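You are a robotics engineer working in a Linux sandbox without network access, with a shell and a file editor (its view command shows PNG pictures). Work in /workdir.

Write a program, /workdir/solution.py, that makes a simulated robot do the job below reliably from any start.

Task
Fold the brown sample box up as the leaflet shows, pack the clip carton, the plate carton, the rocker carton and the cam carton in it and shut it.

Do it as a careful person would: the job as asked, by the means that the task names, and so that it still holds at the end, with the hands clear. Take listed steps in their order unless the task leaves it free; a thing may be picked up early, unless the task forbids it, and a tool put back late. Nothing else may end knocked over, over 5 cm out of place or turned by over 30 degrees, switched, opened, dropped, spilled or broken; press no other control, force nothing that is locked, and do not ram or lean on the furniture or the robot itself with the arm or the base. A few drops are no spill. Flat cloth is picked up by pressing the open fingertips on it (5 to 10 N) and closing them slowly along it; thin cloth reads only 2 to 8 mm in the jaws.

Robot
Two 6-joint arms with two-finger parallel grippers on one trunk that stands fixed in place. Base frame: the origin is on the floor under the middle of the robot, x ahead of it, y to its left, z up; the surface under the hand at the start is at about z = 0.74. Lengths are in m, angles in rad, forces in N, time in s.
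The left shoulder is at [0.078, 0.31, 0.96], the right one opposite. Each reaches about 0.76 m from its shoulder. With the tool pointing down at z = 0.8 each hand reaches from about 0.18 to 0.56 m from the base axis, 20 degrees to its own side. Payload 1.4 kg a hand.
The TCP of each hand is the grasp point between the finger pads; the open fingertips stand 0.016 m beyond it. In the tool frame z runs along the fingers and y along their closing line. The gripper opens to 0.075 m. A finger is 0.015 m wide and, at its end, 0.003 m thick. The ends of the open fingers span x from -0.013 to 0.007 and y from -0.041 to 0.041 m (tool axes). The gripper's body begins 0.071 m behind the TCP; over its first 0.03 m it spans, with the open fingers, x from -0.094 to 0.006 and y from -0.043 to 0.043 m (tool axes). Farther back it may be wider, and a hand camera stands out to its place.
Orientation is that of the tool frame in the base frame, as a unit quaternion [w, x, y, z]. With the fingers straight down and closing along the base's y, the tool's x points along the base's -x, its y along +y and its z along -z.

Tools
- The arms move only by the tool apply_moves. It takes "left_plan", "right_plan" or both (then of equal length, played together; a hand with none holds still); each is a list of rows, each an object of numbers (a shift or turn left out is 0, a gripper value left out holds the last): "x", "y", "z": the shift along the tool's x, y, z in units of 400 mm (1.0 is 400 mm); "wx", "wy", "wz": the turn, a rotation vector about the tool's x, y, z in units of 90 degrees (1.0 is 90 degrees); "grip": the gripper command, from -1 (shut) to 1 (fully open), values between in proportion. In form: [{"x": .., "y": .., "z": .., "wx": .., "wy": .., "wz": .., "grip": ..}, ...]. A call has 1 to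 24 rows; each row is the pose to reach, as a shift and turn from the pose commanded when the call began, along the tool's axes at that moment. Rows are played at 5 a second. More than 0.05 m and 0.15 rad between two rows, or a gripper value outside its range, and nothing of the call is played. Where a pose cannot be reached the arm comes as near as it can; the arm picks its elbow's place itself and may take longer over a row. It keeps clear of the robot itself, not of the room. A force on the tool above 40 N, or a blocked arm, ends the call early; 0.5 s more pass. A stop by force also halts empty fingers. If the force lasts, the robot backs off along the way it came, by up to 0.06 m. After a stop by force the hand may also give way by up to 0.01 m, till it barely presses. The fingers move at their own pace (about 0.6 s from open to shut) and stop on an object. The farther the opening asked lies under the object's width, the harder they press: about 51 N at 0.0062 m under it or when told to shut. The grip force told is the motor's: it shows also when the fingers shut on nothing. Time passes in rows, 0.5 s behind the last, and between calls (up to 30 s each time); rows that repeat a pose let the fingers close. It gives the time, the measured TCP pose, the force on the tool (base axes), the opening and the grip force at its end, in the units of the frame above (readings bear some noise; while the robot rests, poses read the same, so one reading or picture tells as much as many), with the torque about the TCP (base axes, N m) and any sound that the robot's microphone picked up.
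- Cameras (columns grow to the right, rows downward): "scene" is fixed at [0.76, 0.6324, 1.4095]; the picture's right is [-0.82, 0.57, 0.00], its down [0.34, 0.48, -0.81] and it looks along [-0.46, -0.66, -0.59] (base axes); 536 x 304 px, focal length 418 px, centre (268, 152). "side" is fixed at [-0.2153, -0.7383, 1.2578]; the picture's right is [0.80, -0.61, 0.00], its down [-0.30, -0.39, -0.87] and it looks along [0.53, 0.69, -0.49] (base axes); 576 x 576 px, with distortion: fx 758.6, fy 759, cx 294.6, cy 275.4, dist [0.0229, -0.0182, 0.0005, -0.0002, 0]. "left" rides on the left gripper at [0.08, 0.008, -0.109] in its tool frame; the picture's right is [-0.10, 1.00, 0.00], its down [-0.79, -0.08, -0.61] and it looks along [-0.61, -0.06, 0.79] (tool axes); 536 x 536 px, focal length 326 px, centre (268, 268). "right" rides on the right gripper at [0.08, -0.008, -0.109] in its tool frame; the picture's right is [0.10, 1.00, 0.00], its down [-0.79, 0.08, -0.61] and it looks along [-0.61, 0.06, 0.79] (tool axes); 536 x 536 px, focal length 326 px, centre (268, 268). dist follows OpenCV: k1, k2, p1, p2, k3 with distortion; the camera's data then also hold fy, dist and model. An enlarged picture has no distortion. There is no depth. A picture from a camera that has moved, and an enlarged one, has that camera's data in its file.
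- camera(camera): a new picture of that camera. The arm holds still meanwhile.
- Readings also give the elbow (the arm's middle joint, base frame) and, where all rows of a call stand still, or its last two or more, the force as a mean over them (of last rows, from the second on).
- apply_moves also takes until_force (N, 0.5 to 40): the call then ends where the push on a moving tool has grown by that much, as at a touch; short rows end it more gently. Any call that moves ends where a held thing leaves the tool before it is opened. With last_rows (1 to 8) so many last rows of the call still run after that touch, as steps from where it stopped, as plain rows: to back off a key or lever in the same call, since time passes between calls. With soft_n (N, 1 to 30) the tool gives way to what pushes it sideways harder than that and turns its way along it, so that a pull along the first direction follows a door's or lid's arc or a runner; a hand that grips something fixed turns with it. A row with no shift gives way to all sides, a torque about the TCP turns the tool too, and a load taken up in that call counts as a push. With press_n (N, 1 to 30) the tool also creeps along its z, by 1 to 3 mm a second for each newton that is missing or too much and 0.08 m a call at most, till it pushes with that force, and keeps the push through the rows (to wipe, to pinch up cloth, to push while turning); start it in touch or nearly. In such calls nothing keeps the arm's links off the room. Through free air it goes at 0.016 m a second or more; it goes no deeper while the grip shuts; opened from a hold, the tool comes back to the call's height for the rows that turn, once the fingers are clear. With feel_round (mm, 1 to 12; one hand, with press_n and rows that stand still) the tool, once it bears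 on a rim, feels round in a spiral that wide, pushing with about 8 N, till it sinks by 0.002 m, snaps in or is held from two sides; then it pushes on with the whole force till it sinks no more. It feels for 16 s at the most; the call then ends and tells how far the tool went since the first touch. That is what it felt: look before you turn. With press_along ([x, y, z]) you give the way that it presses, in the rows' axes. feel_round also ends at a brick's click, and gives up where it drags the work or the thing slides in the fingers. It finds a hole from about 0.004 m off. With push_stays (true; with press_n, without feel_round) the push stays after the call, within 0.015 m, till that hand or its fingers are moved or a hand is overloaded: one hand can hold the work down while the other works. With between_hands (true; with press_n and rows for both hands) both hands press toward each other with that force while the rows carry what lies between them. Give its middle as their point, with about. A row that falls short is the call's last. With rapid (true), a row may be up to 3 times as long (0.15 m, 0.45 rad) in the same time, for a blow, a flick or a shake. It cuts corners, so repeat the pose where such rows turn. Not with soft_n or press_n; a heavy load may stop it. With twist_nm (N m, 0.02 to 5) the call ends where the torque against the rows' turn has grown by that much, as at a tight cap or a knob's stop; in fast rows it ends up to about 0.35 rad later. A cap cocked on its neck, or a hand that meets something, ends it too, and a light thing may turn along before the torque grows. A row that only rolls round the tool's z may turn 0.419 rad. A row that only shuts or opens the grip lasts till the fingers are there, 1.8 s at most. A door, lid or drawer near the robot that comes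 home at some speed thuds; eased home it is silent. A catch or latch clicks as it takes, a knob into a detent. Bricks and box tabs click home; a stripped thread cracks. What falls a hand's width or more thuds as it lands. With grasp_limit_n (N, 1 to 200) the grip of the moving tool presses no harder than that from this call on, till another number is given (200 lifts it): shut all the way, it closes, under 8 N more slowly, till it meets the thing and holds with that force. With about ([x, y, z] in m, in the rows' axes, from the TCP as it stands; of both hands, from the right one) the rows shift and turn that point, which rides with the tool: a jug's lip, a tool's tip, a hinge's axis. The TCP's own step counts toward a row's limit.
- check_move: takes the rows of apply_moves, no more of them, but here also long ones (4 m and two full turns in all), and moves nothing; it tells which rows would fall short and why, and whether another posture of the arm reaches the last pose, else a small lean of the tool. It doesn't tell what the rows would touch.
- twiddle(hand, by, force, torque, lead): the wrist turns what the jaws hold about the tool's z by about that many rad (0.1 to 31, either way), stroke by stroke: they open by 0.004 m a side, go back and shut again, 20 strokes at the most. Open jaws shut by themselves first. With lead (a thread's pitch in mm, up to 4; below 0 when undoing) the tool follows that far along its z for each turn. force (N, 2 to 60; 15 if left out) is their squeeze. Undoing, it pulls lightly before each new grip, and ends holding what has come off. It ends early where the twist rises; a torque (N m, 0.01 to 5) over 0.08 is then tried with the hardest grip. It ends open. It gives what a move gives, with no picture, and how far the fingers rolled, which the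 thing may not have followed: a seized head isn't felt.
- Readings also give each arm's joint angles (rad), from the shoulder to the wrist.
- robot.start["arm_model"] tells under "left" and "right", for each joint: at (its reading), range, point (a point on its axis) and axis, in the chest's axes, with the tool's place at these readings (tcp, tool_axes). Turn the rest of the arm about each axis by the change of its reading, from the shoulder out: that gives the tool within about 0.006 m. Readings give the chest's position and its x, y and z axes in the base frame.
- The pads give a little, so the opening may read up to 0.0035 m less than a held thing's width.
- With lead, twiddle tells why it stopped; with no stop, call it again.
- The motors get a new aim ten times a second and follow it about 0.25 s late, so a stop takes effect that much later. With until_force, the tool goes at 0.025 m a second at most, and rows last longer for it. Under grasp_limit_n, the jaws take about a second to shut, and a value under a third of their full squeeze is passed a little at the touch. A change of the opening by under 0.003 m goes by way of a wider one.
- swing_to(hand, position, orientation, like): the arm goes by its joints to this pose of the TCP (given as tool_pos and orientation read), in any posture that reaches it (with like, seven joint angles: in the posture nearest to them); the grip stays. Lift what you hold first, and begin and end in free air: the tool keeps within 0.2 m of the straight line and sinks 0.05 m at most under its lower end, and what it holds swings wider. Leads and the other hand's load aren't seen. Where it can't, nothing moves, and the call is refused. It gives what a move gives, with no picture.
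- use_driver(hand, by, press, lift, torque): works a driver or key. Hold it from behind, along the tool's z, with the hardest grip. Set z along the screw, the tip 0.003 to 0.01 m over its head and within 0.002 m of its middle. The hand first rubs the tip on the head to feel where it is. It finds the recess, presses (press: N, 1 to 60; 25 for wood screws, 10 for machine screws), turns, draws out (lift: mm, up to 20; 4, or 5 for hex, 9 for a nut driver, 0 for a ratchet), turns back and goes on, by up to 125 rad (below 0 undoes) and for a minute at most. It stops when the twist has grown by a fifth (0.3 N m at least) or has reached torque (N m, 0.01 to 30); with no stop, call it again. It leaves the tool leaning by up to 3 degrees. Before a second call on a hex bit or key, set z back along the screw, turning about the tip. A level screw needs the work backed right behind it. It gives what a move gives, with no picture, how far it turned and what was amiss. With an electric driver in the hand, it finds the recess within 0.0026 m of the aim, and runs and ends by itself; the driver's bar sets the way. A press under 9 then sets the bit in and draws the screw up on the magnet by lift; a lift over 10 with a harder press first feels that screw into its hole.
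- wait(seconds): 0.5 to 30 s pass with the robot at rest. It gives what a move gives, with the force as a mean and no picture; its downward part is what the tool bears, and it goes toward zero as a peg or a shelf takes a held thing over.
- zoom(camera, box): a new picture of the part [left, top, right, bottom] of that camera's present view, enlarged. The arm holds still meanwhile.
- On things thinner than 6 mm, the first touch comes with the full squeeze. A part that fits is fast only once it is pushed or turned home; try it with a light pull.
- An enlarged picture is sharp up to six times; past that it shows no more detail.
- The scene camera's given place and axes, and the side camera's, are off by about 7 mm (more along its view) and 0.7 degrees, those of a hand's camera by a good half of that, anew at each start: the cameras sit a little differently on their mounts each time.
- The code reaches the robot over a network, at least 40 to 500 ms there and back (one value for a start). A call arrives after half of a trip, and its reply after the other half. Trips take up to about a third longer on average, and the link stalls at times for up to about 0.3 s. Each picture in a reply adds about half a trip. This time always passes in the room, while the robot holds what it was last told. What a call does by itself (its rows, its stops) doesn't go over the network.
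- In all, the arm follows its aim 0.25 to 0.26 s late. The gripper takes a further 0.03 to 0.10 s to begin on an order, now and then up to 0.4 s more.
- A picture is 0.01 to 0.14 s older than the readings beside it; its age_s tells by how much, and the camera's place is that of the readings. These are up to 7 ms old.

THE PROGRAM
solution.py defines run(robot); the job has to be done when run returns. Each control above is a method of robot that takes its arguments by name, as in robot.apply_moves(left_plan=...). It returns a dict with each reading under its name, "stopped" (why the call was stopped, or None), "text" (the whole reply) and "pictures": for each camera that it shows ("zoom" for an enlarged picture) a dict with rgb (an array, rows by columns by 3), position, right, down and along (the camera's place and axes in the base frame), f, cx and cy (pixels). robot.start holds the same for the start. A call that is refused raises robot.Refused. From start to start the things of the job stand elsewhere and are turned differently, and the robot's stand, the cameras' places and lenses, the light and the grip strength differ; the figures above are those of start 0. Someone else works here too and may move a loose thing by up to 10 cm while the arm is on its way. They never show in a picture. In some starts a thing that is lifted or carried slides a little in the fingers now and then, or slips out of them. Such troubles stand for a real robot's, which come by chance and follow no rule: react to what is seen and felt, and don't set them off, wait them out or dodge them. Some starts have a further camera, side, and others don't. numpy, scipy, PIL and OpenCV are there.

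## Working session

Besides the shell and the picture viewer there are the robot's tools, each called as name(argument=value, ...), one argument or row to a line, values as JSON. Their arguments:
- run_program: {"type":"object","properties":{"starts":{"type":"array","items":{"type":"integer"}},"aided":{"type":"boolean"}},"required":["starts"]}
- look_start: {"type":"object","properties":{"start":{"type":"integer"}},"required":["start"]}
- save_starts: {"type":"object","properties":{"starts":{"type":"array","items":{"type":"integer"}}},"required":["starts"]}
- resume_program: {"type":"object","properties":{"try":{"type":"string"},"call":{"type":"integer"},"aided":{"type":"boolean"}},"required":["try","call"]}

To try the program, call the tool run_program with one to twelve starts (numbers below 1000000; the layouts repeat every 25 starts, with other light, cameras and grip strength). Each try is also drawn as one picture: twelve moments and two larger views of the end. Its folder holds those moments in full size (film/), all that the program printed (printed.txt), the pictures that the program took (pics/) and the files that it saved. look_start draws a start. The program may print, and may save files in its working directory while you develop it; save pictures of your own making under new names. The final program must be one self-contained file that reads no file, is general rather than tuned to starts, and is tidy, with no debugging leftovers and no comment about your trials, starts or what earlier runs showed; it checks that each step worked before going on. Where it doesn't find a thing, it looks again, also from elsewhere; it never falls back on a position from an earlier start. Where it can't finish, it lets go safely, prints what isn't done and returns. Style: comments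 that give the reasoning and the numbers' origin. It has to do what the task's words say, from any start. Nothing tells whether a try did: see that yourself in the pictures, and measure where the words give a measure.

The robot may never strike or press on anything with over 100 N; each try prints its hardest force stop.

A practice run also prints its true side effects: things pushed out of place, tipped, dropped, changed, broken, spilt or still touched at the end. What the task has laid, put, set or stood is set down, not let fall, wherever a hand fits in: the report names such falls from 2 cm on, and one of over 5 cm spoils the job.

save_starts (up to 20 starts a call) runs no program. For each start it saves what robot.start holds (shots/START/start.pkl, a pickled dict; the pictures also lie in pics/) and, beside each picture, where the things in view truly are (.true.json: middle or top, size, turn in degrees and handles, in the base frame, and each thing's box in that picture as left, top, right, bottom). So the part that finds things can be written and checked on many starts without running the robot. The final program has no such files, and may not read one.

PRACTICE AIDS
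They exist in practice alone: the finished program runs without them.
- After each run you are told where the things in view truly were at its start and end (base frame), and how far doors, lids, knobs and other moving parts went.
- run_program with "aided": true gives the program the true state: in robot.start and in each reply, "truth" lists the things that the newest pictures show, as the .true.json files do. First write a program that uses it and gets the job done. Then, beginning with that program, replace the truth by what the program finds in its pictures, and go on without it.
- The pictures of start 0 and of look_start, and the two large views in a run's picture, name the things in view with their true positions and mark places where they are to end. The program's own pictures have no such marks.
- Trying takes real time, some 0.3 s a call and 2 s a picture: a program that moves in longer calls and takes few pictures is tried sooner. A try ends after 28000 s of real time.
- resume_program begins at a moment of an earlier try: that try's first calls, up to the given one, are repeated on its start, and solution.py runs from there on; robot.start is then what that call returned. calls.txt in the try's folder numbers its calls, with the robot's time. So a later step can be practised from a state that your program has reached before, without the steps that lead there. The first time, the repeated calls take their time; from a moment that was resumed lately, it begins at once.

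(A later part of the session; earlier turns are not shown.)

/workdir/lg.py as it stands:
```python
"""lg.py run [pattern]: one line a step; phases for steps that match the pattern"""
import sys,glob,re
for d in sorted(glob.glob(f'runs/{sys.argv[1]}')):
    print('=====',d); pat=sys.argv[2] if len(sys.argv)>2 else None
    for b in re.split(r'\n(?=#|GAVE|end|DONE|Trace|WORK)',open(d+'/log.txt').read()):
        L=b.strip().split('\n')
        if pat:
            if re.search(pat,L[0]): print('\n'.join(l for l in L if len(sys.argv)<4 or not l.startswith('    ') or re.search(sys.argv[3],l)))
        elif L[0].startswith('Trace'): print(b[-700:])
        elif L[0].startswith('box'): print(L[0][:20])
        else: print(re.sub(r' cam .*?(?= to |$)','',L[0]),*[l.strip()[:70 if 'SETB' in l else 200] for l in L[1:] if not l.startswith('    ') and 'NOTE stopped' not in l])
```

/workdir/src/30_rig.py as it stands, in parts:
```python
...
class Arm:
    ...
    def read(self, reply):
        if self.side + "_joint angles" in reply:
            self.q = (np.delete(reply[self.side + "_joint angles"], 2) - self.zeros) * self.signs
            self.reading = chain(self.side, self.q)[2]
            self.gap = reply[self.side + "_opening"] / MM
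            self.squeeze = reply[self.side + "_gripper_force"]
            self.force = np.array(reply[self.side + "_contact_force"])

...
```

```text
truly, at the end (base frame, m): brown sample box middle [0.421, -0.077, 0.741], turned 159.0 degrees; clip carton middle [0.396, -0.04, 0.753], turned -21.0 degrees; brown sample box inside top [0.42, -0.079, 0.743], turned 159.0 degrees; plate carton middle [0.431, -0.117, 0.753], turned 159.0 degrees; rocker carton middle [0.378, -0.101, 0.753], turned 159.0 degrees; cam carton middle [0.455, -0.067, 0.753], turned -21.0 degrees; dimmer knob middle [0.33, 0.35, 0.747], turned -90.0 degrees; lamp lens middle [0.33, 0.41, 0.746], turned -90.0 degrees; cap nut middle [0.265, 0.35, 0.748], turned -90.0 degrees; cap nut middle [0.265, 0.41, 0.748], turned -90.0 degrees; rocker middle [0.405, 0.359, 0.747], turned -94.0 degrees; rocker middle [0.405, 0.415, 0.747], turned -87.0 degrees; rocker middle [0.405, 0.303, 0.747], turned -84.0 degrees; earth bar middle [0.485, 0.375, 0.747], turned -86.0 degrees; back box middle [0.385, 0.58, 0.774], turned -90.0 degrees; brown sample box back wall middle [0.393, -0.15, 0.764], turned to 87.6 degrees (shut 90.0, open 0.0)
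truly, parts that move: brown sample box right front ear turns from 90 (shut) to 0 (open) degrees: -0 at the start, -5.9 to 158.8 on the way, 89.6 at the end; brown sample box front wall turns from 90 (shut) to 0 (open) degrees: -0 at the start, -0.1 to 93.8 on the way, 89.4 at the end; brown sample box wall top turns from 90 (shut) to 0 (open) degrees: -0 at the start, -0.1 to 81.7 on the way, 79.9 at the end; brown sample box right side turns from 90 (shut) to 0 (open) degrees: 0 at the start, 0 to 136 on the way, 89.2 at the end; brown sample box inner wall turns from 90 (shut) to 0 (open) degrees: 0 at the start, 0 to 123.3 on the way, 99 at the end; brown sample box left front ear turns from 90 (shut) to 0 (open) degrees: -0 at the start, -0 to 165 on the way, 89.6 at the end; brown sample box left side turns from 90 (shut) to 0 (open) degrees: 0 at the start, 0 to 120.2 on the way, 89.2 at the end; brown sample box back wall turns from 90 (shut) to 0 (open) degrees: -0 at the start, -0.2 to 87.6 on the way, 87.6 at the end
The box is folded, packed and shut.

start 262: the program ran to its end; ended at 1647 s after 1065 calls; force stops 3, the hardest at 40 N; side effects: none; picture: runs/077_start262/film.png
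truly, at the start (base frame, m): brown sample box middle [0.263, 0.242, 0.741], turned 180.0 degrees; clip carton middle [0.426, 0.407, 0.75], turned 130.0 degrees; brown sample box inside top [0.263, 0.24, 0.743], turned 180.0 degrees; plate carton middle [0.455, 0.228, 0.75], turned 55.0 degrees; rocker carton middle [0.545, 0.504, 0.75], turned -163.0 degrees; cam carton middle [0.289, 0.506, 0.75], turned -24.0 degrees; brown sample box lid middle [0.262, 0.049, 0.741], turned to 0.0 degrees (shut 90.0, open 0.0); brown sample box lid flap middle [0.261, -0.041, 0.741], turned to 0.0 degrees (shut 90.0, open 0.0); brown sample box left lid wing middle [0.351, 0.045, 0.741], turned to 0.0 degrees (shut 90.0, open 0.0); brown sample box inner wall middle [0.264, 0.393, 0.741], turned to 0.0 degrees (shut 90.0, open 0.0); brown sample box wall top middle [0.264, 0.367, 0.741], turned to -0.0 degrees (shut 90.0, open 0.0); brown sample box right lid wing middle [0.173, 0.046, 0.741], turned to 0.0 degrees (shut 90.0, open 0.0); brown sample box left front ear middle [0.363, 0.343, 0.741], turned to -0.0 degrees (shut 90.0, open 0.0); brown sample box front wall middle [0.264, 0.341, 0.741], turned to -0.0 degrees (shut 90.0, open 0.0); brown sample box back wall middle [0.262, 0.143, 0.741], turned to -0.0 degrees (shut 90.0, open 0.0); brown sample box left back ear middle [0.361, 0.143, 0.741], turned to 0.0 degrees (shut 90.0, open 0.0)
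truly, at the end (base frame, m): brown sample box middle [0.396, 0.066, 0.741], turned -162.0 degrees; clip carton middle [0.374, 0.026, 0.753], turned -162.0 degrees; brown sample box inside top [0.396, 0.065, 0.743], turned -162.0 degrees; plate carton middle [0.437, 0.047, 0.753], turned 18.0 degrees; rocker carton middle [0.414, 0.102, 0.753], turned -162.0 degrees; cam carton middle [0.355, 0.082, 0.753], turned 18.0 degrees; brown sample box wall top middle [0.373, 0.137, 0.787], turned to 80.5 degrees (shut 90.0, open 0.0); brown sample box front wall middle [0.372, 0.14, 0.764], turned to 89.4 degrees (shut 90.0, open 0.0); brown sample box left front ear middle [0.419, 0.151, 0.764], turned to 89.6 degrees (shut 90.0, open 0.0); brown sample box inner wall middle [0.374, 0.133, 0.765], turned to 98.4 degrees (shut 90.0, open 0.0); brown sample box lid flap middle [0.376, 0.129, 0.769], turned to 87.1 degrees (shut 90.0, open 0.0); brown sample box right front ear middle [0.327, 0.122, 0.764], turned to 89.6 degrees (shut 90.0, open 0.0); rocker middle [0.405, 0.603, 0.747], turned -84.0 degrees; dimmer knob middle [0.33, 0.65, 0.747], turned -90.0 degrees; brown sample box lid middle [0.398, 0.06, 0.787], turned to 92.5 degrees (shut 90.0, open 0.0); rocker middle [0.405, 0.659, 0.747], turned -94.0 degrees
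truly, parts that move: brown sample box lid turns from 90 (shut) to 0 (open) degrees: 0 at the start, -8.2 to 92.5 on the way, 92.5 at the end; brown sample box lid flap turns from 90 (shut) to 0 (open) degrees: 0 at the start, 0 to 132.6 on the way, 87.1 at the end; brown sample box left lid wing turns from 90 (shut) to 0 (open) degrees: 0 at the start, 0 to 126.4 on the way, 90 at the end; brown sample box inner wall turns from 90 (shut) to 0 (open) degrees: 0 at the start, -0.2 to 120.3 on the way, 98.4 at the end; brown sample box wall top turns from 90 (shut) to 0 (open) degrees: -0 at the start, -0.1 to 91.6 on the way, 80.5 at the end; brown sample box right lid wing turns from 90 (shut) to 0 (open) degrees: 0 at the start, 0 to 137.3 on the way, 90 at the end; brown sample box left front ear turns from 90 (shut) to 0 (open) degrees: -0 at the start, -0 to 166.6 on the way, 89.6 at the end; brown sample box front wall turns from 90 (shut) to 0 (open) degrees: -0 at the start, -0.2 to 92.6 on the way, 89.4 at the end
Setback at the left side: stopped in row 3 (left hand): the force on the tool passed its limit at 40 N (the readings are from after the stop); the commanded pose is now the measured one
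Setback at the left side: stopped in row 6 (left hand): the arm was blocked (hand on something outside); the commanded pose is now the measured one
Setback at the right side: stopped in row 6 (left hand): the force on the tool passed its limit at 40 N (the readings are from after the stop); the commanded pose is now the measured one
Setback at the right lid wing: stopped in row 3 (right hand): the force on the tool passed its limit at 40 N (the readings are from after the stop); the commanded pose is now the measured one
The box is folded, packed and shut.

start 264: the program ran to its end; ended at 1817 s after 1141 calls; force stops 3, the hardest at 40 N; side effects: none; picture: runs/077_start264/film.png
truly, at the start (base frame, m): brown sample box middle [0.347, -0.128, 0.741], turned 142.0 degrees; clip carton middle [0.693, 0.122, 0.75], turned -35.0 degrees; brown sample box inside top [0.346, -0.129, 0.743], turned 142.0 degrees; plate carton middle [0.598, 0.25, 0.75], turned 102.0 degrees; rocker carton middle [0.634, -0.027, 0.75], turned -162.0 degrees; cam carton middle [0.454, 0.073, 0.75], turned -49.0 degrees; brown sample box right side middle [0.27, -0.066, 0.741], turned to 0.0 degrees (shut 90.0, open 0.0); brown sample box back wall middle [0.286, -0.206, 0.741], turned to -0.0 degrees (shut 90.0, open 0.0); brown sample box right back ear middle [0.209, -0.144, 0.741], turned to 0.0 degrees (shut 90.0, open 0.0); brown sample box front wall middle [0.409, -0.05, 0.741], turned to -0.0 degrees (shut 90.0, open 0.0); brown sample box left side middle [0.425, -0.189, 0.741], turned to 0.0 degrees (shut 90.0, open 0.0); brown sample box right front ear middle [0.333, 0.013, 0.741], turned to -0.0 degrees (shut 90.0, open 0.0); brown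 sample box wall top middle [0.425, -0.03, 0.741], turned to -0.0 degrees (shut 90.0, open 0.0); brown sample box left back ear middle [0.364, -0.267, 0.741], turned to 0.0 degrees (shut 90.0, open 0.0); brown sample box inner wall middle [0.441, -0.009, 0.741], turned to 0.0 degrees (shut 90.0, open 0.0); brown sample box lid middle [0.228, -0.28, 0.741], turned to 0.0 degrees (shut 90.0, open 0.0)
truly, at the end (base frame, m): brown sample box middle [0.359, 0.006, 0.741], turned 178.0 degrees; clip carton middle [0.326, 0.033, 0.753], turned -1.0 degrees; brown sample box inside top [0.359, 0.005, 0.743], turned 178.0 degrees; plate carton middle [0.33, -0.025, 0.753], turned -3.0 degrees; rocker carton middle [0.39, -0.029, 0.753], turned 178.0 degrees; cam carton middle [0.39, 0.029, 0.753], turned -3.0 degrees; leaflet middle [0.534, -0.309, 0.873], turned -134.0 degrees; brown sample box wall top middle [0.362, 0.08, 0.787], turned to 81.3 degrees (shut 90.0, open 0.0); brown sample box right front ear middle [0.314, 0.082, 0.764], turned to 89.6 degrees (shut 90.0, open 0.0); brown sample box front wall middle [0.362, 0.083, 0.764], turned to 89.4 degrees (shut 90.0, open 0.0); brown sample box inner wall middle [0.362, 0.076, 0.765], turned to 97.7 degrees (shut 90.0, open 0.0); brown sample box lid flap middle [0.362, 0.072, 0.768], turned to 86.6 degrees (shut 90.0, open 0.0); brown sample box back wall middle [0.357, -0.071, 0.764], turned to 87.3 degrees (shut 90.0, open 0.0); brown sample box left front ear middle [0.41, 0.078, 0.764], turned to 89.6 degrees (shut 90.0, open 0.0); brown sample box right back ear middle [0.305, -0.065, 0.764], turned to 89.4 degrees (shut 90.0, open 0.0); brown sample box left back ear middle [0.408, -0.068, 0.764], turned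 to 90.3 degrees (shut 90.0, open 0.0)
truly, parts that move: brown sample box right side turns from 90 (shut) to 0 (open) degrees: 0 at the start, 0 to 134.7 on the way, 89.2 at the end; brown sample box back wall turns from 90 (shut) to 0 (open) degrees: -0 at the start, -0.2 to 87.3 on the way, 87.3 at the end; brown sample box right back ear turns from 90 (shut) to 0 (open) degrees: 0 at the start, -0.9 to 172 on the way, 89.4 at the end; brown sample box front wall turns from 90 (shut) to 0 (open) degrees: -0 at the start, -0.2 to 93.3 on the way, 89.4 at the end; brown sample box left side turns from 90 (shut) to 0 (open) degrees: 0 at the start, 0 to 124.8 on the way, 89.3 at the end; brown sample box right front ear turns from 90 (shut) to 0 (open) degrees: -0 at the start, -0.9 to 172 on the way, 89.6 at the end; brown sample box wall top turns from 90 (shut) to 0 (open) degrees: -0 at the start, -0.1 to 88.3 on the way, 81.3 at the end; brown sample box left back ear turns from 90 (shut) to 0 (open) degrees: 0 at the start, 0 to 172 on the way, 90.3 at the end
Setback at the right lid wing: stopped in row 3 (right hand): the force on the tool passed its limit at 40 N (the readings are from after the stop); the commanded pose is now the measured one
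Setback at the right lid wing: stopped in row 2 (right hand): the force on the tool passed its limit at 40 N (the readings are from after the stop); the commanded pose is now the measured one
Setback at the left lid wing: stopped in row 2 (right hand): the force on the tool passed its limit at 40 N (the readings are from after the stop); the commanded pose is now the measured one
Setback at the cam carton: the cam carton is not in the jaws
Setback at the clip carton: the fingers did not get to their place (lower)
The box is folded, packed and shut.

start 266: the program ran to its end; ended at 1669 s after 1053 calls; force stops 3, the hardest at 40 N; side effects: none; picture: runs/077_start266/film.png
truly, at the start (base frame, m): brown sample box middle [0.306, -0.087, 0.741], turned 120.0 degrees; clip carton middle [0.566, 0.257, 0.75], turned 39.0 degrees; brown sample box inside top [0.305, -0.088, 0.743], turned 120.0 degrees; plate carton middle [0.496, 0.146, 0.75], turned 88.0 degrees; rocker carton middle [0.654, -0.031, 0.75], turned 163.0 degrees; cam carton middle [0.387, 0.129, 0.75], turned 162.0 degrees; brown sample box left side middle [0.356, -0.173, 0.741], turned to 0.0 degrees (shut 90.0, open 0.0); brown sample box back wall middle [0.221, -0.137, 0.741], turned to -0.0 degrees (shut 90.0, open 0.0); brown sample box front wall middle [0.392, -0.037, 0.741], turned to -0.0 degrees (shut 90.0, open 0.0); brown sample box right side middle [0.256, -0.001, 0.741], turned to 0.0 degrees (shut 90.0, open 0.0); brown sample box left back ear middle [0.271, -0.222, 0.741], turned to 0.0 degrees (shut 90.0, open 0.0); brown sample box wall top middle [0.415, -0.024, 0.741], turned to -0.0 degrees (shut 90.0, open 0.0); brown sample box left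 front ear middle [0.444, -0.122, 0.741], turned to -0.0 degrees (shut 90.0, open 0.0); brown sample box inner wall middle [0.437, -0.011, 0.741], turned to 0.0 degrees (shut 90.0, open 0.0); brown sample box right back ear middle [0.171, -0.051, 0.741], turned to 0.0 degrees (shut 90.0, open 0.0); brown sample box right front ear middle [0.345, 0.05, 0.741], turned to -0.0 degrees (shut 90.0, open 0.0)
truly, at the end (base frame, m): brown sample box middle [0.384, 0.057, 0.741], turned -172.0 degrees; clip carton middle [0.345, 0.077, 0.753], turned 7.0 degrees; brown sample box inside top [0.384, 0.056, 0.743], turned -172.0 degrees; plate carton middle [0.351, 0.02, 0.753], turned -173.0 degrees; rocker carton middle [0.414, 0.086, 0.753], turned -174.0 degrees; cam carton middle [0.419, 0.029, 0.753], turned 7.0 degrees; leaflet middle [0.473, -0.313, 0.873], turned -130.0 degrees; brown sample box wall top middle [0.374, 0.13, 0.787], turned to 79.5 degrees (shut 90.0, open 0.0); brown sample box front wall middle [0.374, 0.133, 0.764], turned to 89.5 degrees (shut 90.0, open 0.0); brown sample box right front ear middle [0.327, 0.124, 0.764], turned to 89.6 degrees (shut 90.0, open 0.0); brown sample box inner wall middle [0.375, 0.126, 0.766], turned to 99.4 degrees (shut 90.0, open 0.0); brown sample box lid flap middle [0.375, 0.122, 0.764], turned to 85.3 degrees (shut 90.0, open 0.0); brown sample box left front ear middle [0.422, 0.136, 0.764], turned to 89.6 degrees (shut 90.0, open 0.0); cap nut middle [0.612, 0.308, 0.748], turned -135.0 degrees; brown sample box lid middle [0.385, 0.05, 0.784], turned to 94.4 degrees (shut 90.0, open 0.0); brown sample box right side middle [0.308, 0.047, 0.764], turned to 90.3 degrees (shut 90.0, open 0.0)
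truly, parts that move: brown sample box left side turns from 90 (shut) to 0 (open) degrees: 0 at the start, 0 to 135.7 on the way, 89.6 at the end; brown sample box back wall turns from 90 (shut) to 0 (open) degrees: -0 at the start, -0.8 to 87.5 on the way, 87.5 at the end; brown sample box front wall turns from 90 (shut) to 0 (open) degrees: -0 at the start, -0.1 to 91.8 on the way, 89.5 at the end; brown sample box right side turns from 90 (shut) to 0 (open) degrees: 0 at the start, 0 to 133.5 on the way, 90.3 at the end; brown sample box left back ear turns from 90 (shut) to 0 (open) degrees: 0 at the start, -1.9 to 172 on the way, 91.1 at the end; brown sample box wall top turns from 90 (shut) to 0 (open) degrees: -0 at the start, -0.1 to 80.1 on the way, 79.5 at the end; brown sample box left front ear turns from 90 (shut) to 0 (open) degrees: -0 at the start, -1.9 to 161.8 on the way, 89.6 at the end; brown sample box inner wall turns from 90 (shut) to 0 (open) degrees: 0 at the start, 0 to 122 on the way, 99.4 at the end
Setback at the right side: stopped in row 1 (right hand): the force on the tool passed its limit at 40 N (the readings are from after the stop); the commanded pose is now the measured one
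Setback at the right side: stopped in row 17 (right hand): the force on the tool passed its limit at 40 N (the readings are from after the stop); the commanded pose is now the measured one
Setback at the right lid wing: stopped in row 2 (right hand): the force on the tool passed its limit at 40 N (the readings are from after the stop); the commanded pose is now the measured one
The box is folded, packed and shut.

start 268: the program ran to its end; ended at 1744 s after 1069 calls; force stops 1, the hardest at 40 N; side effects: none; picture: runs/077_start268/film.png
truly, at the start (base frame, m): brown sample box middle [0.269, -0.16, 0.741], turned 107.0 degrees; clip carton middle [0.497, 0.141, 0.75], turned -170.0 degrees; brown sample box inside top [0.268, -0.16, 0.743], turned 107.0 degrees; plate carton middle [0.576, 0.069, 0.75], turned 51.0 degrees; rocker carton middle [0.381, 0.095, 0.75], turned -169.0 degrees; cam carton middle [0.457, -0.018, 0.75], turned 41.0 degrees; brown sample box front wall middle [0.364, -0.131, 0.741], turned to -0.0 degrees (shut 90.0, open 0.0); brown sample box wall top middle [0.389, -0.123, 0.741], turned to 0.0 degrees (shut 90.0, open 0.0); brown sample box right side middle [0.24, -0.065, 0.741], turned to 0.0 degrees (shut 90.0, open 0.0); brown sample box right front ear middle [0.338, -0.035, 0.741], turned to -0.0 degrees (shut 90.0, open 0.0); brown sample box inner wall middle [0.413, -0.116, 0.741], turned to 0.0 degrees (shut 90.0, open 0.0); brown sample box left side middle [0.298, -0.255, 0.741], turned to 0.0 degrees (shut 90.0, open 0.0); brown sample box left front ear middle [0.395, -0.225, 0.741], turned to -0.0 degrees (shut 90.0, open 0.0); brown sample box back wall middle [0.174, -0.188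, 0.741], turned to -0.0 degrees (shut 90.0, open 0.0); leaflet middle [0.488, -0.309, 0.873], turned -137.0 degrees; brown sample box right back ear middle [0.146, -0.094, 0.741], turned to 0.0 degrees (shut 90.0, open 0.0)
truly, at the end (base frame, m): brown sample box middle [0.319, 0.037, 0.741], turned -172.0 degrees; clip carton middle [0.353, 0.066, 0.753], turned -172.0 degrees; brown sample box inside top [0.319, 0.035, 0.743], turned -172.0 degrees; plate carton middle [0.294, -0.002, 0.753], turned 8.0 degrees; rocker carton middle [0.355, 0.009, 0.753], turned -171.0 degrees; cam carton middle [0.285, 0.053, 0.753], turned -171.0 degrees; leaflet middle [0.493, -0.315, 0.873], turned -137.0 degrees; brown sample box wall top middle [0.309, 0.11, 0.787], turned to 87.0 degrees (shut 90.0, open 0.0); brown sample box left front ear middle [0.356, 0.116, 0.764], turned to 89.6 degrees (shut 90.0, open 0.0); brown sample box front wall middle [0.308, 0.113, 0.764], turned to 89.3 degrees (shut 90.0, open 0.0); brown sample box inner wall middle [0.309, 0.106, 0.765], turned to 92.1 degrees (shut 90.0, open 0.0); brown sample box lid flap middle [0.31, 0.102, 0.768], turned to 86.5 degrees (shut 90.0, open 0.0); brown sample box right front ear middle [0.261, 0.103, 0.764], turned to 89.6 degrees (shut 90.0, open 0.0); cap nut middle [0.612, 0.308, 0.748], turned -135.0 degrees; brown sample box back wall middle [0.329, -0.04, 0.764], turned to 87.2 degrees (shut 90.0, open 0.0); brown sample box right back ear middle [0.278, -0.043, 0.764], turned to 89.3 degrees (shut 90.0, open 0.0)
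truly, parts that move: brown sample box front wall turns from 90 (shut) to 0 (open) degrees: -0 at the start, -0.1 to 91.8 on the way, 89.3 at the end; brown sample box wall top turns from 90 (shut) to 0 (open) degrees: 0 at the start, -0.2 to 87.3 on the way, 87 at the end; brown sample box right side turns from 90 (shut) to 0 (open) degrees: 0 at the start, 0 to 133.9 on the way, 89.3 at the end; brown sample box right front ear turns from 90 (shut) to 0 (open) degrees: -0 at the start, -0 to 170.4 on the way, 89.6 at the end; brown sample box inner wall turns from 90 (shut) to 0 (open) degrees: 0 at the start, 0 to 122.2 on the way, 92.1 at the end; brown sample box left side turns from 90 (shut) to 0 (open) degrees: 0 at the start, 0 to 133.6 on the way, 89.4 at the end; brown sample box left front ear turns from 90 (shut) to 0 (open) degrees: -0 at the start, -1 to 163.6 on the way, 89.6 at the end; brown sample box back wall turns from 90 (shut) to 0 (open) degrees: -0 at the start, -0.5 to 87.2 on the way, 87.2 at the end
Setback at the left lid wing: stopped in row 1 (right hand): the force on the tool passed its limit at 40 N (the readings are from after the stop); the commanded pose is now the measured one
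The box is folded, packed and shut.

start 271: the program ran to its end; ended at 1833 s after 1083 calls; force stops 0; side effects: none; picture: runs/077_start271/film.png
truly, at the start (base frame, m): brown sample box middle [0.385, -0.226, 0.741], turned -164.0 degrees; clip carton middle [0.357, 0.204, 0.75], turned 143.0 degrees; brown sample box inside top [0.386, -0.228, 0.743], turned -164.0 degrees; plate carton middle [0.367, 0.078, 0.75], turned 55.0 degrees; rocker carton middle [0.68, 0.02, 0.75], turned -153.0 degrees; cam carton middle [0.472, 0.021, 0.75], turned 135.0 degrees; brown sample box right front ear middle [0.262, -0.155, 0.741], turned to -0.0 degrees (shut 90.0, open 0.0); brown sample box front wall middle [0.358, -0.13, 0.741], turned to -0.0 degrees (shut 90.0, open 0.0); brown sample box wall top middle [0.351, -0.106, 0.741], turned to 0.0 degrees (shut 90.0, open 0.0); brown sample box inner wall middle [0.344, -0.081, 0.741], turned to 0.0 degrees (shut 90.0, open 0.0); brown sample box right side middle [0.29, -0.253, 0.741], turned to 0.0 degrees (shut 90.0, open 0.0); brown sample box left front ear middle [0.452, -0.101, 0.741], turned to -0.0 degrees (shut 90.0, open 0.0); brown sample box left side middle [0.48, -0.199, 0.741], turned to 0.0 degrees (shut 90.0, open 0.0); brown sample box right back ear middle [0.317, -0.348, 0.741], turned to 0.0 degrees (shut 90.0, open 0.0); brown sample box back wall middle [0.412, -0.321, 0.741], turned to -0.0 degrees (shut 90.0, open 0.0); cap nut middle [0.365, 0.35, 0.748], turned -90.0 degrees
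truly, at the end (base frame, m): brown sample box middle [0.375, -0.116, 0.741], turned -152.0 degrees; clip carton middle [0.412, -0.136, 0.753], turned -152.0 degrees; brown sample box inside top [0.376, -0.118, 0.743], turned -152.0 degrees; plate carton middle [0.333, -0.108, 0.753], turned -152.0 degrees; rocker carton middle [0.361, -0.162, 0.753], turned -152.0 degrees; cam carton middle [0.389, -0.077, 0.753], turned -151.0 degrees; cap nut middle [0.365, 0.35, 0.748], turned -90.0 degrees; cap nut middle [0.365, 0.41, 0.748], turned -90.0 degrees; dimmer knob middle [0.43, 0.35, 0.747], turned -90.0 degrees; lamp lens middle [0.43, 0.41, 0.746], turned -90.0 degrees; brown sample box right back ear middle [0.363, -0.205, 0.764], turned to 89.7 degrees (shut 90.0, open 0.0); rocker middle [0.505, 0.359, 0.747], turned -94.0 degrees; rocker middle [0.505, 0.415, 0.747], turned -87.0 degrees; rocker middle [0.505, 0.303, 0.747], turned -84.0 degrees; brown sample box back wall middle [0.411, -0.185, 0.764], turned to 87.3 degrees (shut 90.0, open 0.0); brown sample box right lid wing middle [0.313, -0.154, 0.768], turned to 90.3 degrees (shut 90.0, open 0.0)
truly, parts that move: brown sample box right front ear turns from 90 (shut) to 0 (open) degrees: -0 at the start, -0 to 161.7 on the way, 89.6 at the end; brown sample box front wall turns from 90 (shut) to 0 (open) degrees: -0 at the start, -0.1 to 93.2 on the way, 89.3 at the end; brown sample box wall top turns from 90 (shut) to 0 (open) degrees: 0 at the start, -0.1 to 96 on the way, 89.1 at the end; brown sample box inner wall turns from 90 (shut) to 0 (open) degrees: 0 at the start, -0.2 to 109.4 on the way, 90 at the end; brown sample box right side turns from 90 (shut) to 0 (open) degrees: 0 at the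 start, 0 to 128.3 on the way, 89.5 at the end; brown sample box left front ear turns from 90 (shut) to 0 (open) degrees: -0 at the start, -0.6 to 170.6 on the way, 89.6 at the end; brown sample box left side turns from 90 (shut) to 0 (open) degrees: 0 at the start, 0 to 125.2 on the way, 89.5 at the end; brown sample box right back ear turns from 90 (shut) to 0 (open) degrees: 0 at the start, 0 to 172 on the way, 89.7 at the end
Setback at the clip carton: the fingers did not get to their place (lower)
The box is folded, packed and shut.

start 274: the program ran to its end; ended at 1476 s after 945 calls; force stops 1, the hardest at 40 N; side effects: none; picture: runs/077_start274/film.png
truly, at the start (base frame, m): brown sample box middle [0.372, -0.164, 0.741], turned 174.0 degrees; clip carton middle [0.495, 0.19, 0.75], turned 84.0 degrees; brown sample box inside top [0.372, -0.165, 0.743], turned 174.0 degrees; plate carton middle [0.369, 0.141, 0.75], turned -153.0 degrees; rocker carton middle [0.473, 0.052, 0.75], turned -147.0 degrees; cam carton middle [0.272, 0.045, 0.75], turned -78.0 degrees; brown sample box right side middle [0.273, -0.153, 0.741], turned to 0.0 degrees (shut 90.0, open 0.0); brown sample box right front ear middle [0.284, -0.052, 0.741], turned to -0.0 degrees (shut 90.0, open 0.0); brown sample box front wall middle [0.383, -0.065, 0.741], turned to -0.0 degrees (shut 90.0, open 0.0); cap nut middle [0.315, 0.46, 0.748], turned -90.0 degrees; brown sample box wall top middle [0.385, -0.039, 0.741], turned to -0.0 degrees (shut 90.0, open 0.0); cap nut middle [0.315, 0.4, 0.748], turned -90.0 degrees; brown sample box inner wall middle [0.388, -0.014, 0.741], turned to 0.0 degrees (shut 90.0, open 0.0); brown sample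 box right back ear middle [0.263, -0.251, 0.741], turned to 0.0 degrees (shut 90.0, open 0.0); lamp lens middle [0.38, 0.46, 0.746], turned -90.0 degrees; brown sample box back wall middle [0.362, -0.262, 0.741], turned to -0.0 degrees (shut 90.0, open 0.0)
truly, at the end (base frame, m): brown sample box middle [0.277, -0.153, 0.741], turned -154.0 degrees; clip carton middle [0.243, -0.138, 0.753], turned 26.0 degrees; brown sample box inside top [0.278, -0.154, 0.743], turned -154.0 degrees; plate carton middle [0.295, -0.111, 0.753], turned 27.0 degrees; rocker carton middle [0.263, -0.197, 0.753], turned -153.0 degrees; cam carton middle [0.314, -0.162, 0.753], turned 27.0 degrees; brown sample box right back ear middle [0.264, -0.241, 0.764], turned to 89.4 degrees (shut 90.0, open 0.0); brown sample box back wall middle [0.312, -0.222, 0.764], turned to 88.3 degrees (shut 90.0, open 0.0); rocker middle [0.455, 0.353, 0.747], turned -84.0 degrees; rocker middle [0.455, 0.409, 0.747], turned -94.0 degrees; brown sample box left back ear middle [0.356, -0.195, 0.764], turned to 89.4 degrees (shut 90.0, open 0.0); rocker middle [0.455, 0.465, 0.747], turned -87.0 degrees; brown sample box lid middle [0.28, -0.158, 0.786], turned to 91.8 degrees (shut 90.0, open 0.0); brown sample box right lid wing middle [0.214, -0.188, 0.769], turned to 90.8 degrees (shut 90.0, open 0.0); brown sample box right side middle [0.208, -0.187, 0.764], turned to 89.1 degrees (shut 90.0, open 0.0); earth bar middle [0.535, 0.425, 0.747], turned -86.0 degrees
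truly, parts that move: brown sample box right side turns from 90 (shut) to 0 (open) degrees: 0 at the start, 0 to 115.6 on the way, 89.1 at the end; brown sample box right front ear turns from 90 (shut) to 0 (open) degrees: -0 at the start, -1.3 to 162.1 on the way, 89.6 at the end; brown sample box front wall turns from 90 (shut) to 0 (open) degrees: -0 at the start, -0.1 to 93.8 on the way, 89.3 at the end; brown sample box wall top turns from 90 (shut) to 0 (open) degrees: -0 at the start, -0.1 to 88.5 on the way, 87 at the end; brown sample box inner wall turns from 90 (shut) to 0 (open) degrees: 0 at the start, 0 to 122.4 on the way, 92 at the end; brown sample box right back ear turns from 90 (shut) to 0 (open) degrees: 0 at the start, -1.4 to 172 on the way, 89.4 at the end; brown sample box back wall turns from 90 (shut) to 0 (open) degrees: -0 at the start, -0.5 to 88.3 on the way, 88.3 at the end; brown sample box left back ear turns from 90 (shut) to 0 (open) degrees: 0 at the start, -1.6 to 172 on the way, 89.4 at the end
Setback at the left side: stopped in row 19 (right hand): the force on the tool passed its limit at 40 N (the readings are from after the stop); the commanded pose is now the measured one
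The box is folded, packed and shut.
```

```bash
cd /workdir; python3 lg.py 077_start260 | cut -c1-200 | tail -16; python3 lg.py 077_start260 Roll | cut -c1-190 | head -150
```

```text
#415 Carry rocker l26 to 570,235,0 => 566,234,-2 {}
#431 Shift box l23 to 420,60,-30 => 419,54,-30 {}
#447 Ear Rback ear r29 => 422,54,-30 {Rback ear: 95}
#468 Ear Lfront ear l23 => 422,55,-29 {Lfront ear: 88}
#490 Ear Rfront ear l24 => 423,51,-30 {Rfront ear: 86}
#511 Pinch inner wall l46 => 421,47,-30 {wall top: 8}
#528 Pinch inner wall l48 => 416,36,-29 {wall top: 12}
#546 Pinch inner wall l52 => 409,22,-29 {wall top: 19}
#563 Shift box r33 to 360,-60,-40 => 359,-58,-39 {}
#580 Roll front wall l16 => 299,-119,-49 {front wall: 33, wall top: 35, inner wall: 75, Lfront ear: 76, Rfront ear: 77}
#664 Roll front wall l8 SETBACK over the fingers did not get to their place (over) => 298,-122,-50 {front wall: 53, inner wall: 64, Lside: 74, Lfront ear: 88, Rfront ear: 85} TRUE {wall top: 38, inner
#687 Shift box r36 to 360,-60,-40 => 361,-60,-41 {} TRUE {wall top: 38, inner wall: 57}
#703 Roll front wall l12 => 308,-120,-57 {front wall: 40, wall top: 41, inner wall: 70, Lside: 80, Lback ear: 90, Rback ear: 92}
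#785 Roll front wall l8 SETBACK shut the front wall is not in the jaws => 305,-123,-56 {front wall: 50, wall top: 38, Lfront ear: 82} TRUE {inner wall: 72}
GAVE UP too many (Roll, front wall)
end 1459s real 1972s calls 821
===== runs/077_start260
#580 Roll front wall l16 cam -163 lean 44>133 x-49 | cam -137 lean 32>-60 x6 cam 129 lean 15>-0 x66 
    down: err 2,2,4 gap 2/3 sq 0 F -1,0,1 
    raise: err 3,-4,4 gap 73/75 sq 0 F 1,3,0 
      ra w72 t37 i12 along 30 off 1 tips 73,77 132,34 F 3,0 sq0 H18 
    over: err 3,5,5 gap 50/50 sq 1 F -3,2,6 
      ov w92 t40 i20 along 25 off -1 tips 48,63 89,34 F 2,6 sq1 H18 
    tuck: err 3,6,7 gap 51/50 sq 2 F -3,1,8 {Lside: 81, front wall: 92, Lback ear: 92, Lfront ear: 100, Rside: 81, Rfront ear: 100, wall top: 40, Rback ear: 92, inner wall: 49} 
    close: err 0,2,3 gap 37/37 sq 1 F -2,-1,6 {Lside: 84, Lfront ear: 93, Rside: 84, Rfront ear: 93, wall top: 45, inner wall: 81} 
    push: err 0,2,1 gap 24/27 sq 9 F 2,0,7 
    shut: err -1,0,3 gap 12/12 sq 59 F -4,5,10 {Lside: 88, Lfront ear: 90, Rside: 88, Rfront ear: 90, wall top: 56, inner wall: 123} 
    held: err 1,0,-3 gap 9/10 sq 21 F 2,0,2 
    held: err 1,0,-3 gap 9/10 sq 12 F 1,-1,2 
      p w90 t61 i119 along 31 off 2 tips 68,19 77,19 F 0,1 sq12 H27 
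      P w90 t67 i112 along 34 off 4 tips 66,15 75,16 F 0,9 sq13 H28 
  NOTE stopped in row 5 (Rhand): the arm was blocked; the commanded pose is now the measured one
      PP w90 t69 i111 along 31 off 3 tips 67,18 76,18 F 0,0 sq12 H1 
    eased: err 49,-3,44 gap 14/15 sq 0 F 0,0,-1 
    held: err 43,-5,37 gap 0/10 sq 0 F -1,-1,1 
    held: err 43,-5,37 gap 0/10 sq 0 F -1,-1,0 
      p w31 t38 i71 along 56 off -10 tips 68,60 68,60 F -1,1 sq0 H16 box -6,-82,-10
      P w31 t38 i71 along 23 off -44 tips 72,12 72,12 F 0,1 sq0 H16 box -6,-82,-10
      PP w31 t38 i71 along 23 off -44 tips 72,12 72,12 F 0,1 sq0 H28 box -6,-82,-10
    eased: err 49,-4,44 gap 15/15 sq 0 F 0,0,-1 
    held: err 42,-5,36 gap 0/10 sq 46 F 0,0,0 
    held: err 42,-5,36 gap 0/10 sq 46 F 0,0,0 
      p w31 t38 i71 along 54 off -10 tips 69,58 69,58 F 1,0 sq45 H17 box -6,-84,-10
      P w31 t38 i71 along 20 off -47 tips 72,8 72,8 F 0,1 sq45 H17 box -6,-84,-10
      PP w31 t38 i71 along 21 off -47 tips 71,8 71,8 F -1,1 sq45 H28 box -6,-84,-10
    eased: err 50,-4,45 gap 16/15 sq 0 F 1,0,0 
    held: err 42,-4,37 gap 0/10 sq 33 F 0,0,0 
    held: err 42,-4,37 gap 0/10 sq 33 F 1,1,0 
      p w31 t38 i71 along 55 off -10 tips 69,59 69,59 F 0,1 sq33 H16 box -7,-84,-10
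      P w31 t38 i71 along 22 off -45 tips 72,11 72,11 F 0,0 sq33 H17 box -7,-84,-10
      PP w31 t38 i71 along 22 off -45 tips 72,11 72,11 F 0,1 sq33 H29 box -7,-84,-10
    eased: err 51,-4,46 gap 15/15 sq 0 F 1,-1,-2 
    open: err 51,-5,47 gap 75/75 sq 0 F 1,0,-1 
    leave: err 33,-3,44 gap 75/75 sq 0 F 0,0,0 
    look 2: [0.0, 0.0] [0.8 0.7 0.1] [(33, (1.1)), (35, (4.6)), (75, (4.1))]
  => 299,-119,-49 {front wall: 33, wall top: 35, inner wall: 75, Lfront ear: 76, Rfront ear: 77}
#664 Roll front wall l8 cam -163 lean 44>133 x-49 | cam -179 lean 18>-30 x-2 cam -90 lean 15>-0 x66 
    down: err 2,2,6 gap 75/75 sq 0 F -2,0,2 
    raise: err 0,-8,19 gap 75/75 sq 0 F -1,3,6 
      ra w90 t37 i49 along 65 off 40 tips 9,96 69,52 F 3,6 sq0 H23 
    over: err 6,-13,27 gap 41/39 sq 0 F -5,1,9 
      ov w94 t37 i46 along 38 off 23 tips 33,78 65,52 F 1,9 sq0 H22 
  SETBACK over the fingers did not get to their place (over)
    look 2: [0.0, 0.0] [0.8 0.6 0.1] [(53, (1.0)), (34, (4.3)), (64, (3.8))]
  => 298,-122,-50 {front wall: 53, inner wall: 64, Lside: 74, Lfront ear: 88, Rfront ear: 85} TRUE {wall top: 38, inner wall: 57}
#703 Roll front wall l12 cam -163 lean 44>133 x-49 | cam -179 lean 18>-60 x-3 cam 129 lean 15>-0 x66 
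    down: err 2,0,3 gap 75/75 sq 0 F 1,0,2 
    raise: err -4,-2,-3 gap 75/75 sq 0 F 1,4,-2 
      ra w89 t30 i57 along 60 off 18 tips 15,74 76,30 F 4,-2 sq0 H20 
    over: err -4,-4,1 gap 38/39 sq 2 F 1,3,4 
      ov w90 t28 i67 along 29 off 1 tips 44,51 75,29 F 3,4 sq2 H18 
    push: err -4,-3,12 gap 27/27 sq 22 F -3,2,15 
    shut: err -4,-4,15 gap 18/12 sq 48 F -4,0,20 {Lside: 86, front wall: 90, Rside: 86, wall top: 42, inner wall: 116} 
    push: err -13,0,-8 gap 24/27 sq 2 F 3,2,3 
    shut: err -14,-1,-6 gap 11/12 sq 55 F -2,7,8 {Lside: 88, Rside: 88, wall top: 62, inner wall: 118} 
    held: err -10,-5,-11 gap 9/10 sq 21 F 3,-1,-1 
    held: err -10,-5,-12 gap 9/10 sq 13 F 1,0,1 
      p w90 t60 i119 along 40 off 7 tips 63,10 72,10 F -1,-2 sq13 H27 box 1,-8,0
      P w90 t61 i118 along 43 off 9 tips 61,7 70,7 F 0,12 sq12 H28 box 0,-8,0
  NOTE stopped in row 6 (Rhand): the arm was blocked; the commanded pose is now the measured one
      PP w90 t61 i119 along 41 off 9 tips 60,9 69,9 F 0,0 sq12 H1 box 0,-10,0
    eased: err 14,-6,22 gap 17/15 sq 4 F -6,1,-1 
    held: err 36,-8,33 gap 8/10 sq 25 F 0,-1,0 
    held: err 36,-8,33 gap 8/10 sq 24 F -1,0,0 
      p w91 t55 i121 along 2 off 10 tips 60,49 68,49 F -1,-2 sq23 H25 box 21,-12,0
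      P w91 t57 i121 along 16 off 13 tips 57,34 65,34 F -2,8 sq23 H24 box 20,-13,0
  NOTE stopped in row 8 (Rhand): the arm was blocked; the commanded pose is now the measured one
      PP w91 t57 i120 along 14 off 13 tips 56,37 65,37 F 0,1 sq23 H2 box 20,-13,0
    eased: err 85,-13,93 gap 15/15 sq 0 F 0,-1,-1 
    held: err 80,-13,85 gap 0/10 sq 15 F -1,-1,0 
    held: err 80,-13,85 gap 0/10 sq 15 F 0,-1,0 
      p w40 t38 i71 along 82 off 32 tips 60,107 60,107 F -1,1 sq16 H17 box 0,-79,-16
      P w40 t38 i71 along 44 off -25 tips 62,39 62,39 F 0,0 sq16 H17 box 0,-79,-16
      PP w40 t38 i71 along 44 off -25 tips 62,39 62,39 F 0,0 sq15 H28 box 0,-79,-16
    eased: err 85,-12,94 gap 15/15 sq 0 F 0,0,0 
    held: err 80,-13,84 gap 0/10 sq 34 F 0,-1,0 
    held: err 80,-13,84 gap 0/10 sq 34 F -1,0,0 
      p w40 t38 i71 along 81 off 31 tips 60,106 60,106 F 0,0 sq34 H17 box 0,-79,-16
      P w40 t38 i71 along 40 off -30 tips 63,32 63,32 F 0,0 sq34 H17 box 0,-79,-16
      PP w40 t38 i71 along 40 off -30 tips 63,32 63,32 F 1,0 sq34 H28 box 0,-79,-16
    eased: err 85,-12,94 gap 15/15 sq 0 F 0,-1,0 
    open: err 86,-13,98 gap 75/75 sq 0 F 0,0,0 
    leave: err 55,-8,89 gap 75/75 sq 0 F 1,0,0 
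    look 2: [0.0, 0.0] [0.9 0.6 0.1] [(40, (1.0)), (41, (3.9)), (70, (3.6))]
  => 308,-120,-57 {front wall: 40, wall top: 41, inner wall: 70, Lside: 80, Lback ear: 90, Rback ear: 92}
#785 Roll front wall l8 cam -163 lean 44>133 x-49 | cam -179 lean 18>-30 x-2 cam -109 lean 15>-0 x66 
    down: err 1,1,2 gap 75/75 sq 0 F 0,0,0 
    raise: err -4,-2,-4 gap 75/75 sq 0 F 1,6,-2 
      ra w87 t29 i58 along 61 off 14 tips 16,73 77,29 F 6,-2 sq0 H24 
    over: err -3,-7,5 gap 50/39 sq 8 F -1,4,5 
      ov w88 t18 i67 along 40 off 0 tips 36,58 76,27 F 4,5 sq8 H25 
    push: err -2,-11,29 gap 24/27 sq 8 F -10,2,25 
    shut: err 0,-20,32 gap 0/12 sq 45 F -11,-5,28 {Lside: 79, front wall: 93, Lfront ear: 122, Rside: 80, Rfront ear: 118, wall top: 30, inner wall: 60} 
    push: err 3,-5,28 gap 23/27 sq 0 F -6,1,23 
    shut: err 5,-13,32 gap 0/12 sq 45 F -8,-4,26 {Lside: 81, front wall: 88, Lfront ear: 118, Rfront ear: 111, wall top: 36} 
    push: err 7,1,28 gap 23/27 sq 0 F -8,1,22 
    shut: err 7,-9,32 gap 0/12 sq 46 F -8,-3,24 {front wall: 86, Lfront ear: 116, Rside: 82, Rfront ear: 103, wall top: 41, inner wall: 58} 
  SETBACK shut the front wall is not in the jaws
    look 2: [0.0, 0.0] [0.8 0.6 0.1] [(50, (1.0)), (38, (4.4)), (68, (3.8))]
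  => 305,-123,-56 {front wall: 50, wall top: 38, Lfront ear: 82} TRUE {inner wall: 72}
GAVE UP too many (Roll, front wall)
```

```bash
cd /workdir && for d in runs/077_*; do echo == $d; python3 lg.py ${d:5} Roll '^      (p|P|PP) ' | grep -v '=====\|held thing\|=>' | cut -c1-130 | head -7; done; python3 - <<'E'
import re,glob,json,numpy as np
from collections import defaultdict
out=defaultdict(list)
for d in sorted(glob.glob('runs/07[3-7]_*')):
    blks=[b for b in re.split(r'\n(?=\d+ [a-z_]+ )',open(d+'/texts.txt').read()) if 'joint angles' in b]
    for a,b in zip(blks,blks[1:]):
        m=re.search(r'stopped in row \d+ \((\w+) hand\): (.{18})',b)
        if m:
            o='left' if m[1]=='right' else 'right'
            F=[np.linalg.norm(json.loads(re.search(o+r'_contact_force: (.*)',x)[1])) for x in (a,b)]
            if F[0]>7: out[m[2]].append(f'{F[0]:.0f}>{F[1]:.0f}')
for k,v in out.items(): print(k,v)
E
```

```text
== runs/077_start253
#548 Roll front wall l14 cam -163 lean 44>133 x-49 | cam -137 lean 32>-60 x6 cam 129 lean 15>-0 x66 
  NOTE heard: click, click
== runs/077_start254
#521 Roll front wall l8 cam -163 lean 44>133 x-49 | cam -140 lean 32>-90 x3 cam 130 lean 0>-180 x62 
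      p w90 t75 i105 along 35 off 5 tips 65,14 74,14 F -1,-1 sq13 H27 box -2,-6,0
  NOTE heard: click, click
      P w90 t82 i99 along 37 off 4 tips 65,11 75,11 F -1,11 sq11 H27 box -2,-6,0
== runs/077_start256
#495 Roll front wall l8 cam -167 lean 37>142 x-49 | cam -136 lean 18>-60 x3 cam 110 lean 0>-180 x62 
  SETBACK over the fingers did not get to their place (over)
#521 Roll front wall l13 cam -163 lean 44>133 x-49 | cam -140 lean 32>-90 x3 cam 110 lean 0>-180 x62 
  NOTE heard: click, click
== runs/077_start258
#526 Roll front wall l12 cam -163 lean 44>133 x-49 | cam -137 lean 32>-60 x6 cam 109 lean 15>-0 x66 
      p w90 t62 i118 along 28 off 4 tips 66,22 75,22 F 0,3 sq13 H27 
  NOTE heard: click, click
      P w90 t80 i100 along 30 off 4 tips 65,17 75,18 F 0,10 sq13 H26 
== runs/077_start260
#580 Roll front wall l16 cam -163 lean 44>133 x-49 | cam -137 lean 32>-60 x6 cam 129 lean 15>-0 x66 
      p w90 t61 i119 along 31 off 2 tips 68,19 77,19 F 0,1 sq12 H27 
      P w90 t67 i112 along 34 off 4 tips 66,15 75,16 F 0,9 sq13 H28 
  NOTE stopped in row 5 (Rhand): the arm was blocked; the commanded pose is now the measured one
      PP w90 t69 i111 along 31 off 3 tips 67,18 76,18 F 0,0 sq12 H1 
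      p w31 t38 i71 along 56 off -10 tips 68,60 68,60 F -1,1 sq0 H16 box -6,-82,-10
      P w31 t38 i71 along 23 off -44 tips 72,12 72,12 F 0,1 sq0 H16 box -6,-82,-10
== runs/077_start261
#429 Roll front wall l12 cam -163 lean 44>133 x-49 | cam -179 lean 18>-60 x-3 cam 129 lean 15>-0 x66 
      p w90 t65 i114 along 26 off 2 tips 68,24 77,24 F -1,1 sq13 H30 
  NOTE heard: click, click
      P w90 t80 i100 along 27 off 2 tips 68,20 78,21 F 1,13 sq11 H28 
== runs/077_start262
#491 Roll front wall l12 cam -163 lean 44>133 x-49 | cam -179 lean 18>-60 x-3 cam -90 lean 15>-0 x66 
      p w90 t68 i112 along 37 off 8 tips 62,12 71,13 F 0,-1 sq13 H14 box -4,-11,-1
      P w90 t69 i111 along 41 off 9 tips 61,8 70,8 F -1,9 sq13 H14 box -9,-11,-1
      PP w90 t69 i111 along 41 off 9 tips 61,8 70,9 F -1,10 sq13 H25 box -9,-11,-1
      p w90 t69 i111 along 32 off 7 tips 63,17 72,17 F -1,2 sq38 H13 box 0,-11,-1
      P w90 t69 i111 along 37 off 8 tips 62,12 70,12 F 1,10 sq37 H14 box 0,-11,-1
      PP w90 t69 i111 along 37 off 8 tips 62,12 70,12 F -1,10 sq38 H26 box 0,-11,-1
== runs/077_start264
#446 Roll front wall l12 cam -163 lean 44>133 x-49 | cam -179 lean 18>-60 x-3 cam 129 lean 15>-0 x66 
      p w90 t75 i105 along 34 off 4 tips 66,14 75,15 F 0,0 sq12 H27 box -3,-4,0
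  NOTE heard: click, click
      P w90 t80 i101 along 37 off 4 tips 65,11 75,11 F 0,10 sq13 H27 box -3,-3,0
== runs/077_start266
#499 Roll front wall l12 cam -163 lean 44>133 x-49 | cam -179 lean 18>-60 x-3 cam -71 lean 15>-0 x66 
      p w90 t61 i119 along 32 off 3 tips 67,18 76,19 F -1,1 sq11 H29 box -1,-3,1
      P w90 t71 i109 along 33 off 4 tips 66,15 75,16 F 0,9 sq13 H28 box -1,-3,1
  NOTE stopped in row 5 (Rhand): the arm was blocked; the commanded pose is now the measured one
      PP w90 t73 i107 along 32 off 5 tips 65,16 74,17 F 1,1 sq12 H2 box -2,-4,1
      p w90 t79 i100 along -3 off -7 tips 77,51 78,51 F -1,1 sq0 H28 box -4,-2,-1
  NOTE heard: click, click
== runs/077_start268
#560 Roll front wall l18 cam -163 lean 44>133 x-49 | cam -137 lean 32>-60 x6 cam 129 lean 15>-0 x66 
      p w90 t61 i118 along 34 off 4 tips 66,16 76,17 F 0,0 sq13 H28 box -5,-4,1
  NOTE heard: click, click
      P w90 t80 i101 along 36 off 2 tips 68,11 77,12 F 0,9 sq12 H28 box -5,-4,1
== runs/077_start271
#592 Roll front wall l9 cam -163 lean 44>133 x-49 | cam -136 lean 18>-60 x3 cam 130 lean 0>-180 x62 
  NOTE heard: click, click
== runs/077_start274
#463 Roll front wall l11 cam -163 lean 44>133 x-49 | cam -140 lean 32>-90 x3 cam 109 lean 15>-0 x66 
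      p w90 t62 i118 along 31 off 2 tips 68,19 77,19 F 0,2 sq13 H28 
  NOTE heard: click, click
      P w90 t80 i100 along 32 off 1 tips 69,16 79,16 F -1,10 sq12 H28 
the held thing lef ['19>1', '20>1', '17>1']
the arm was blocke ['10>1', '12>0', '8>2', '9>2']
```

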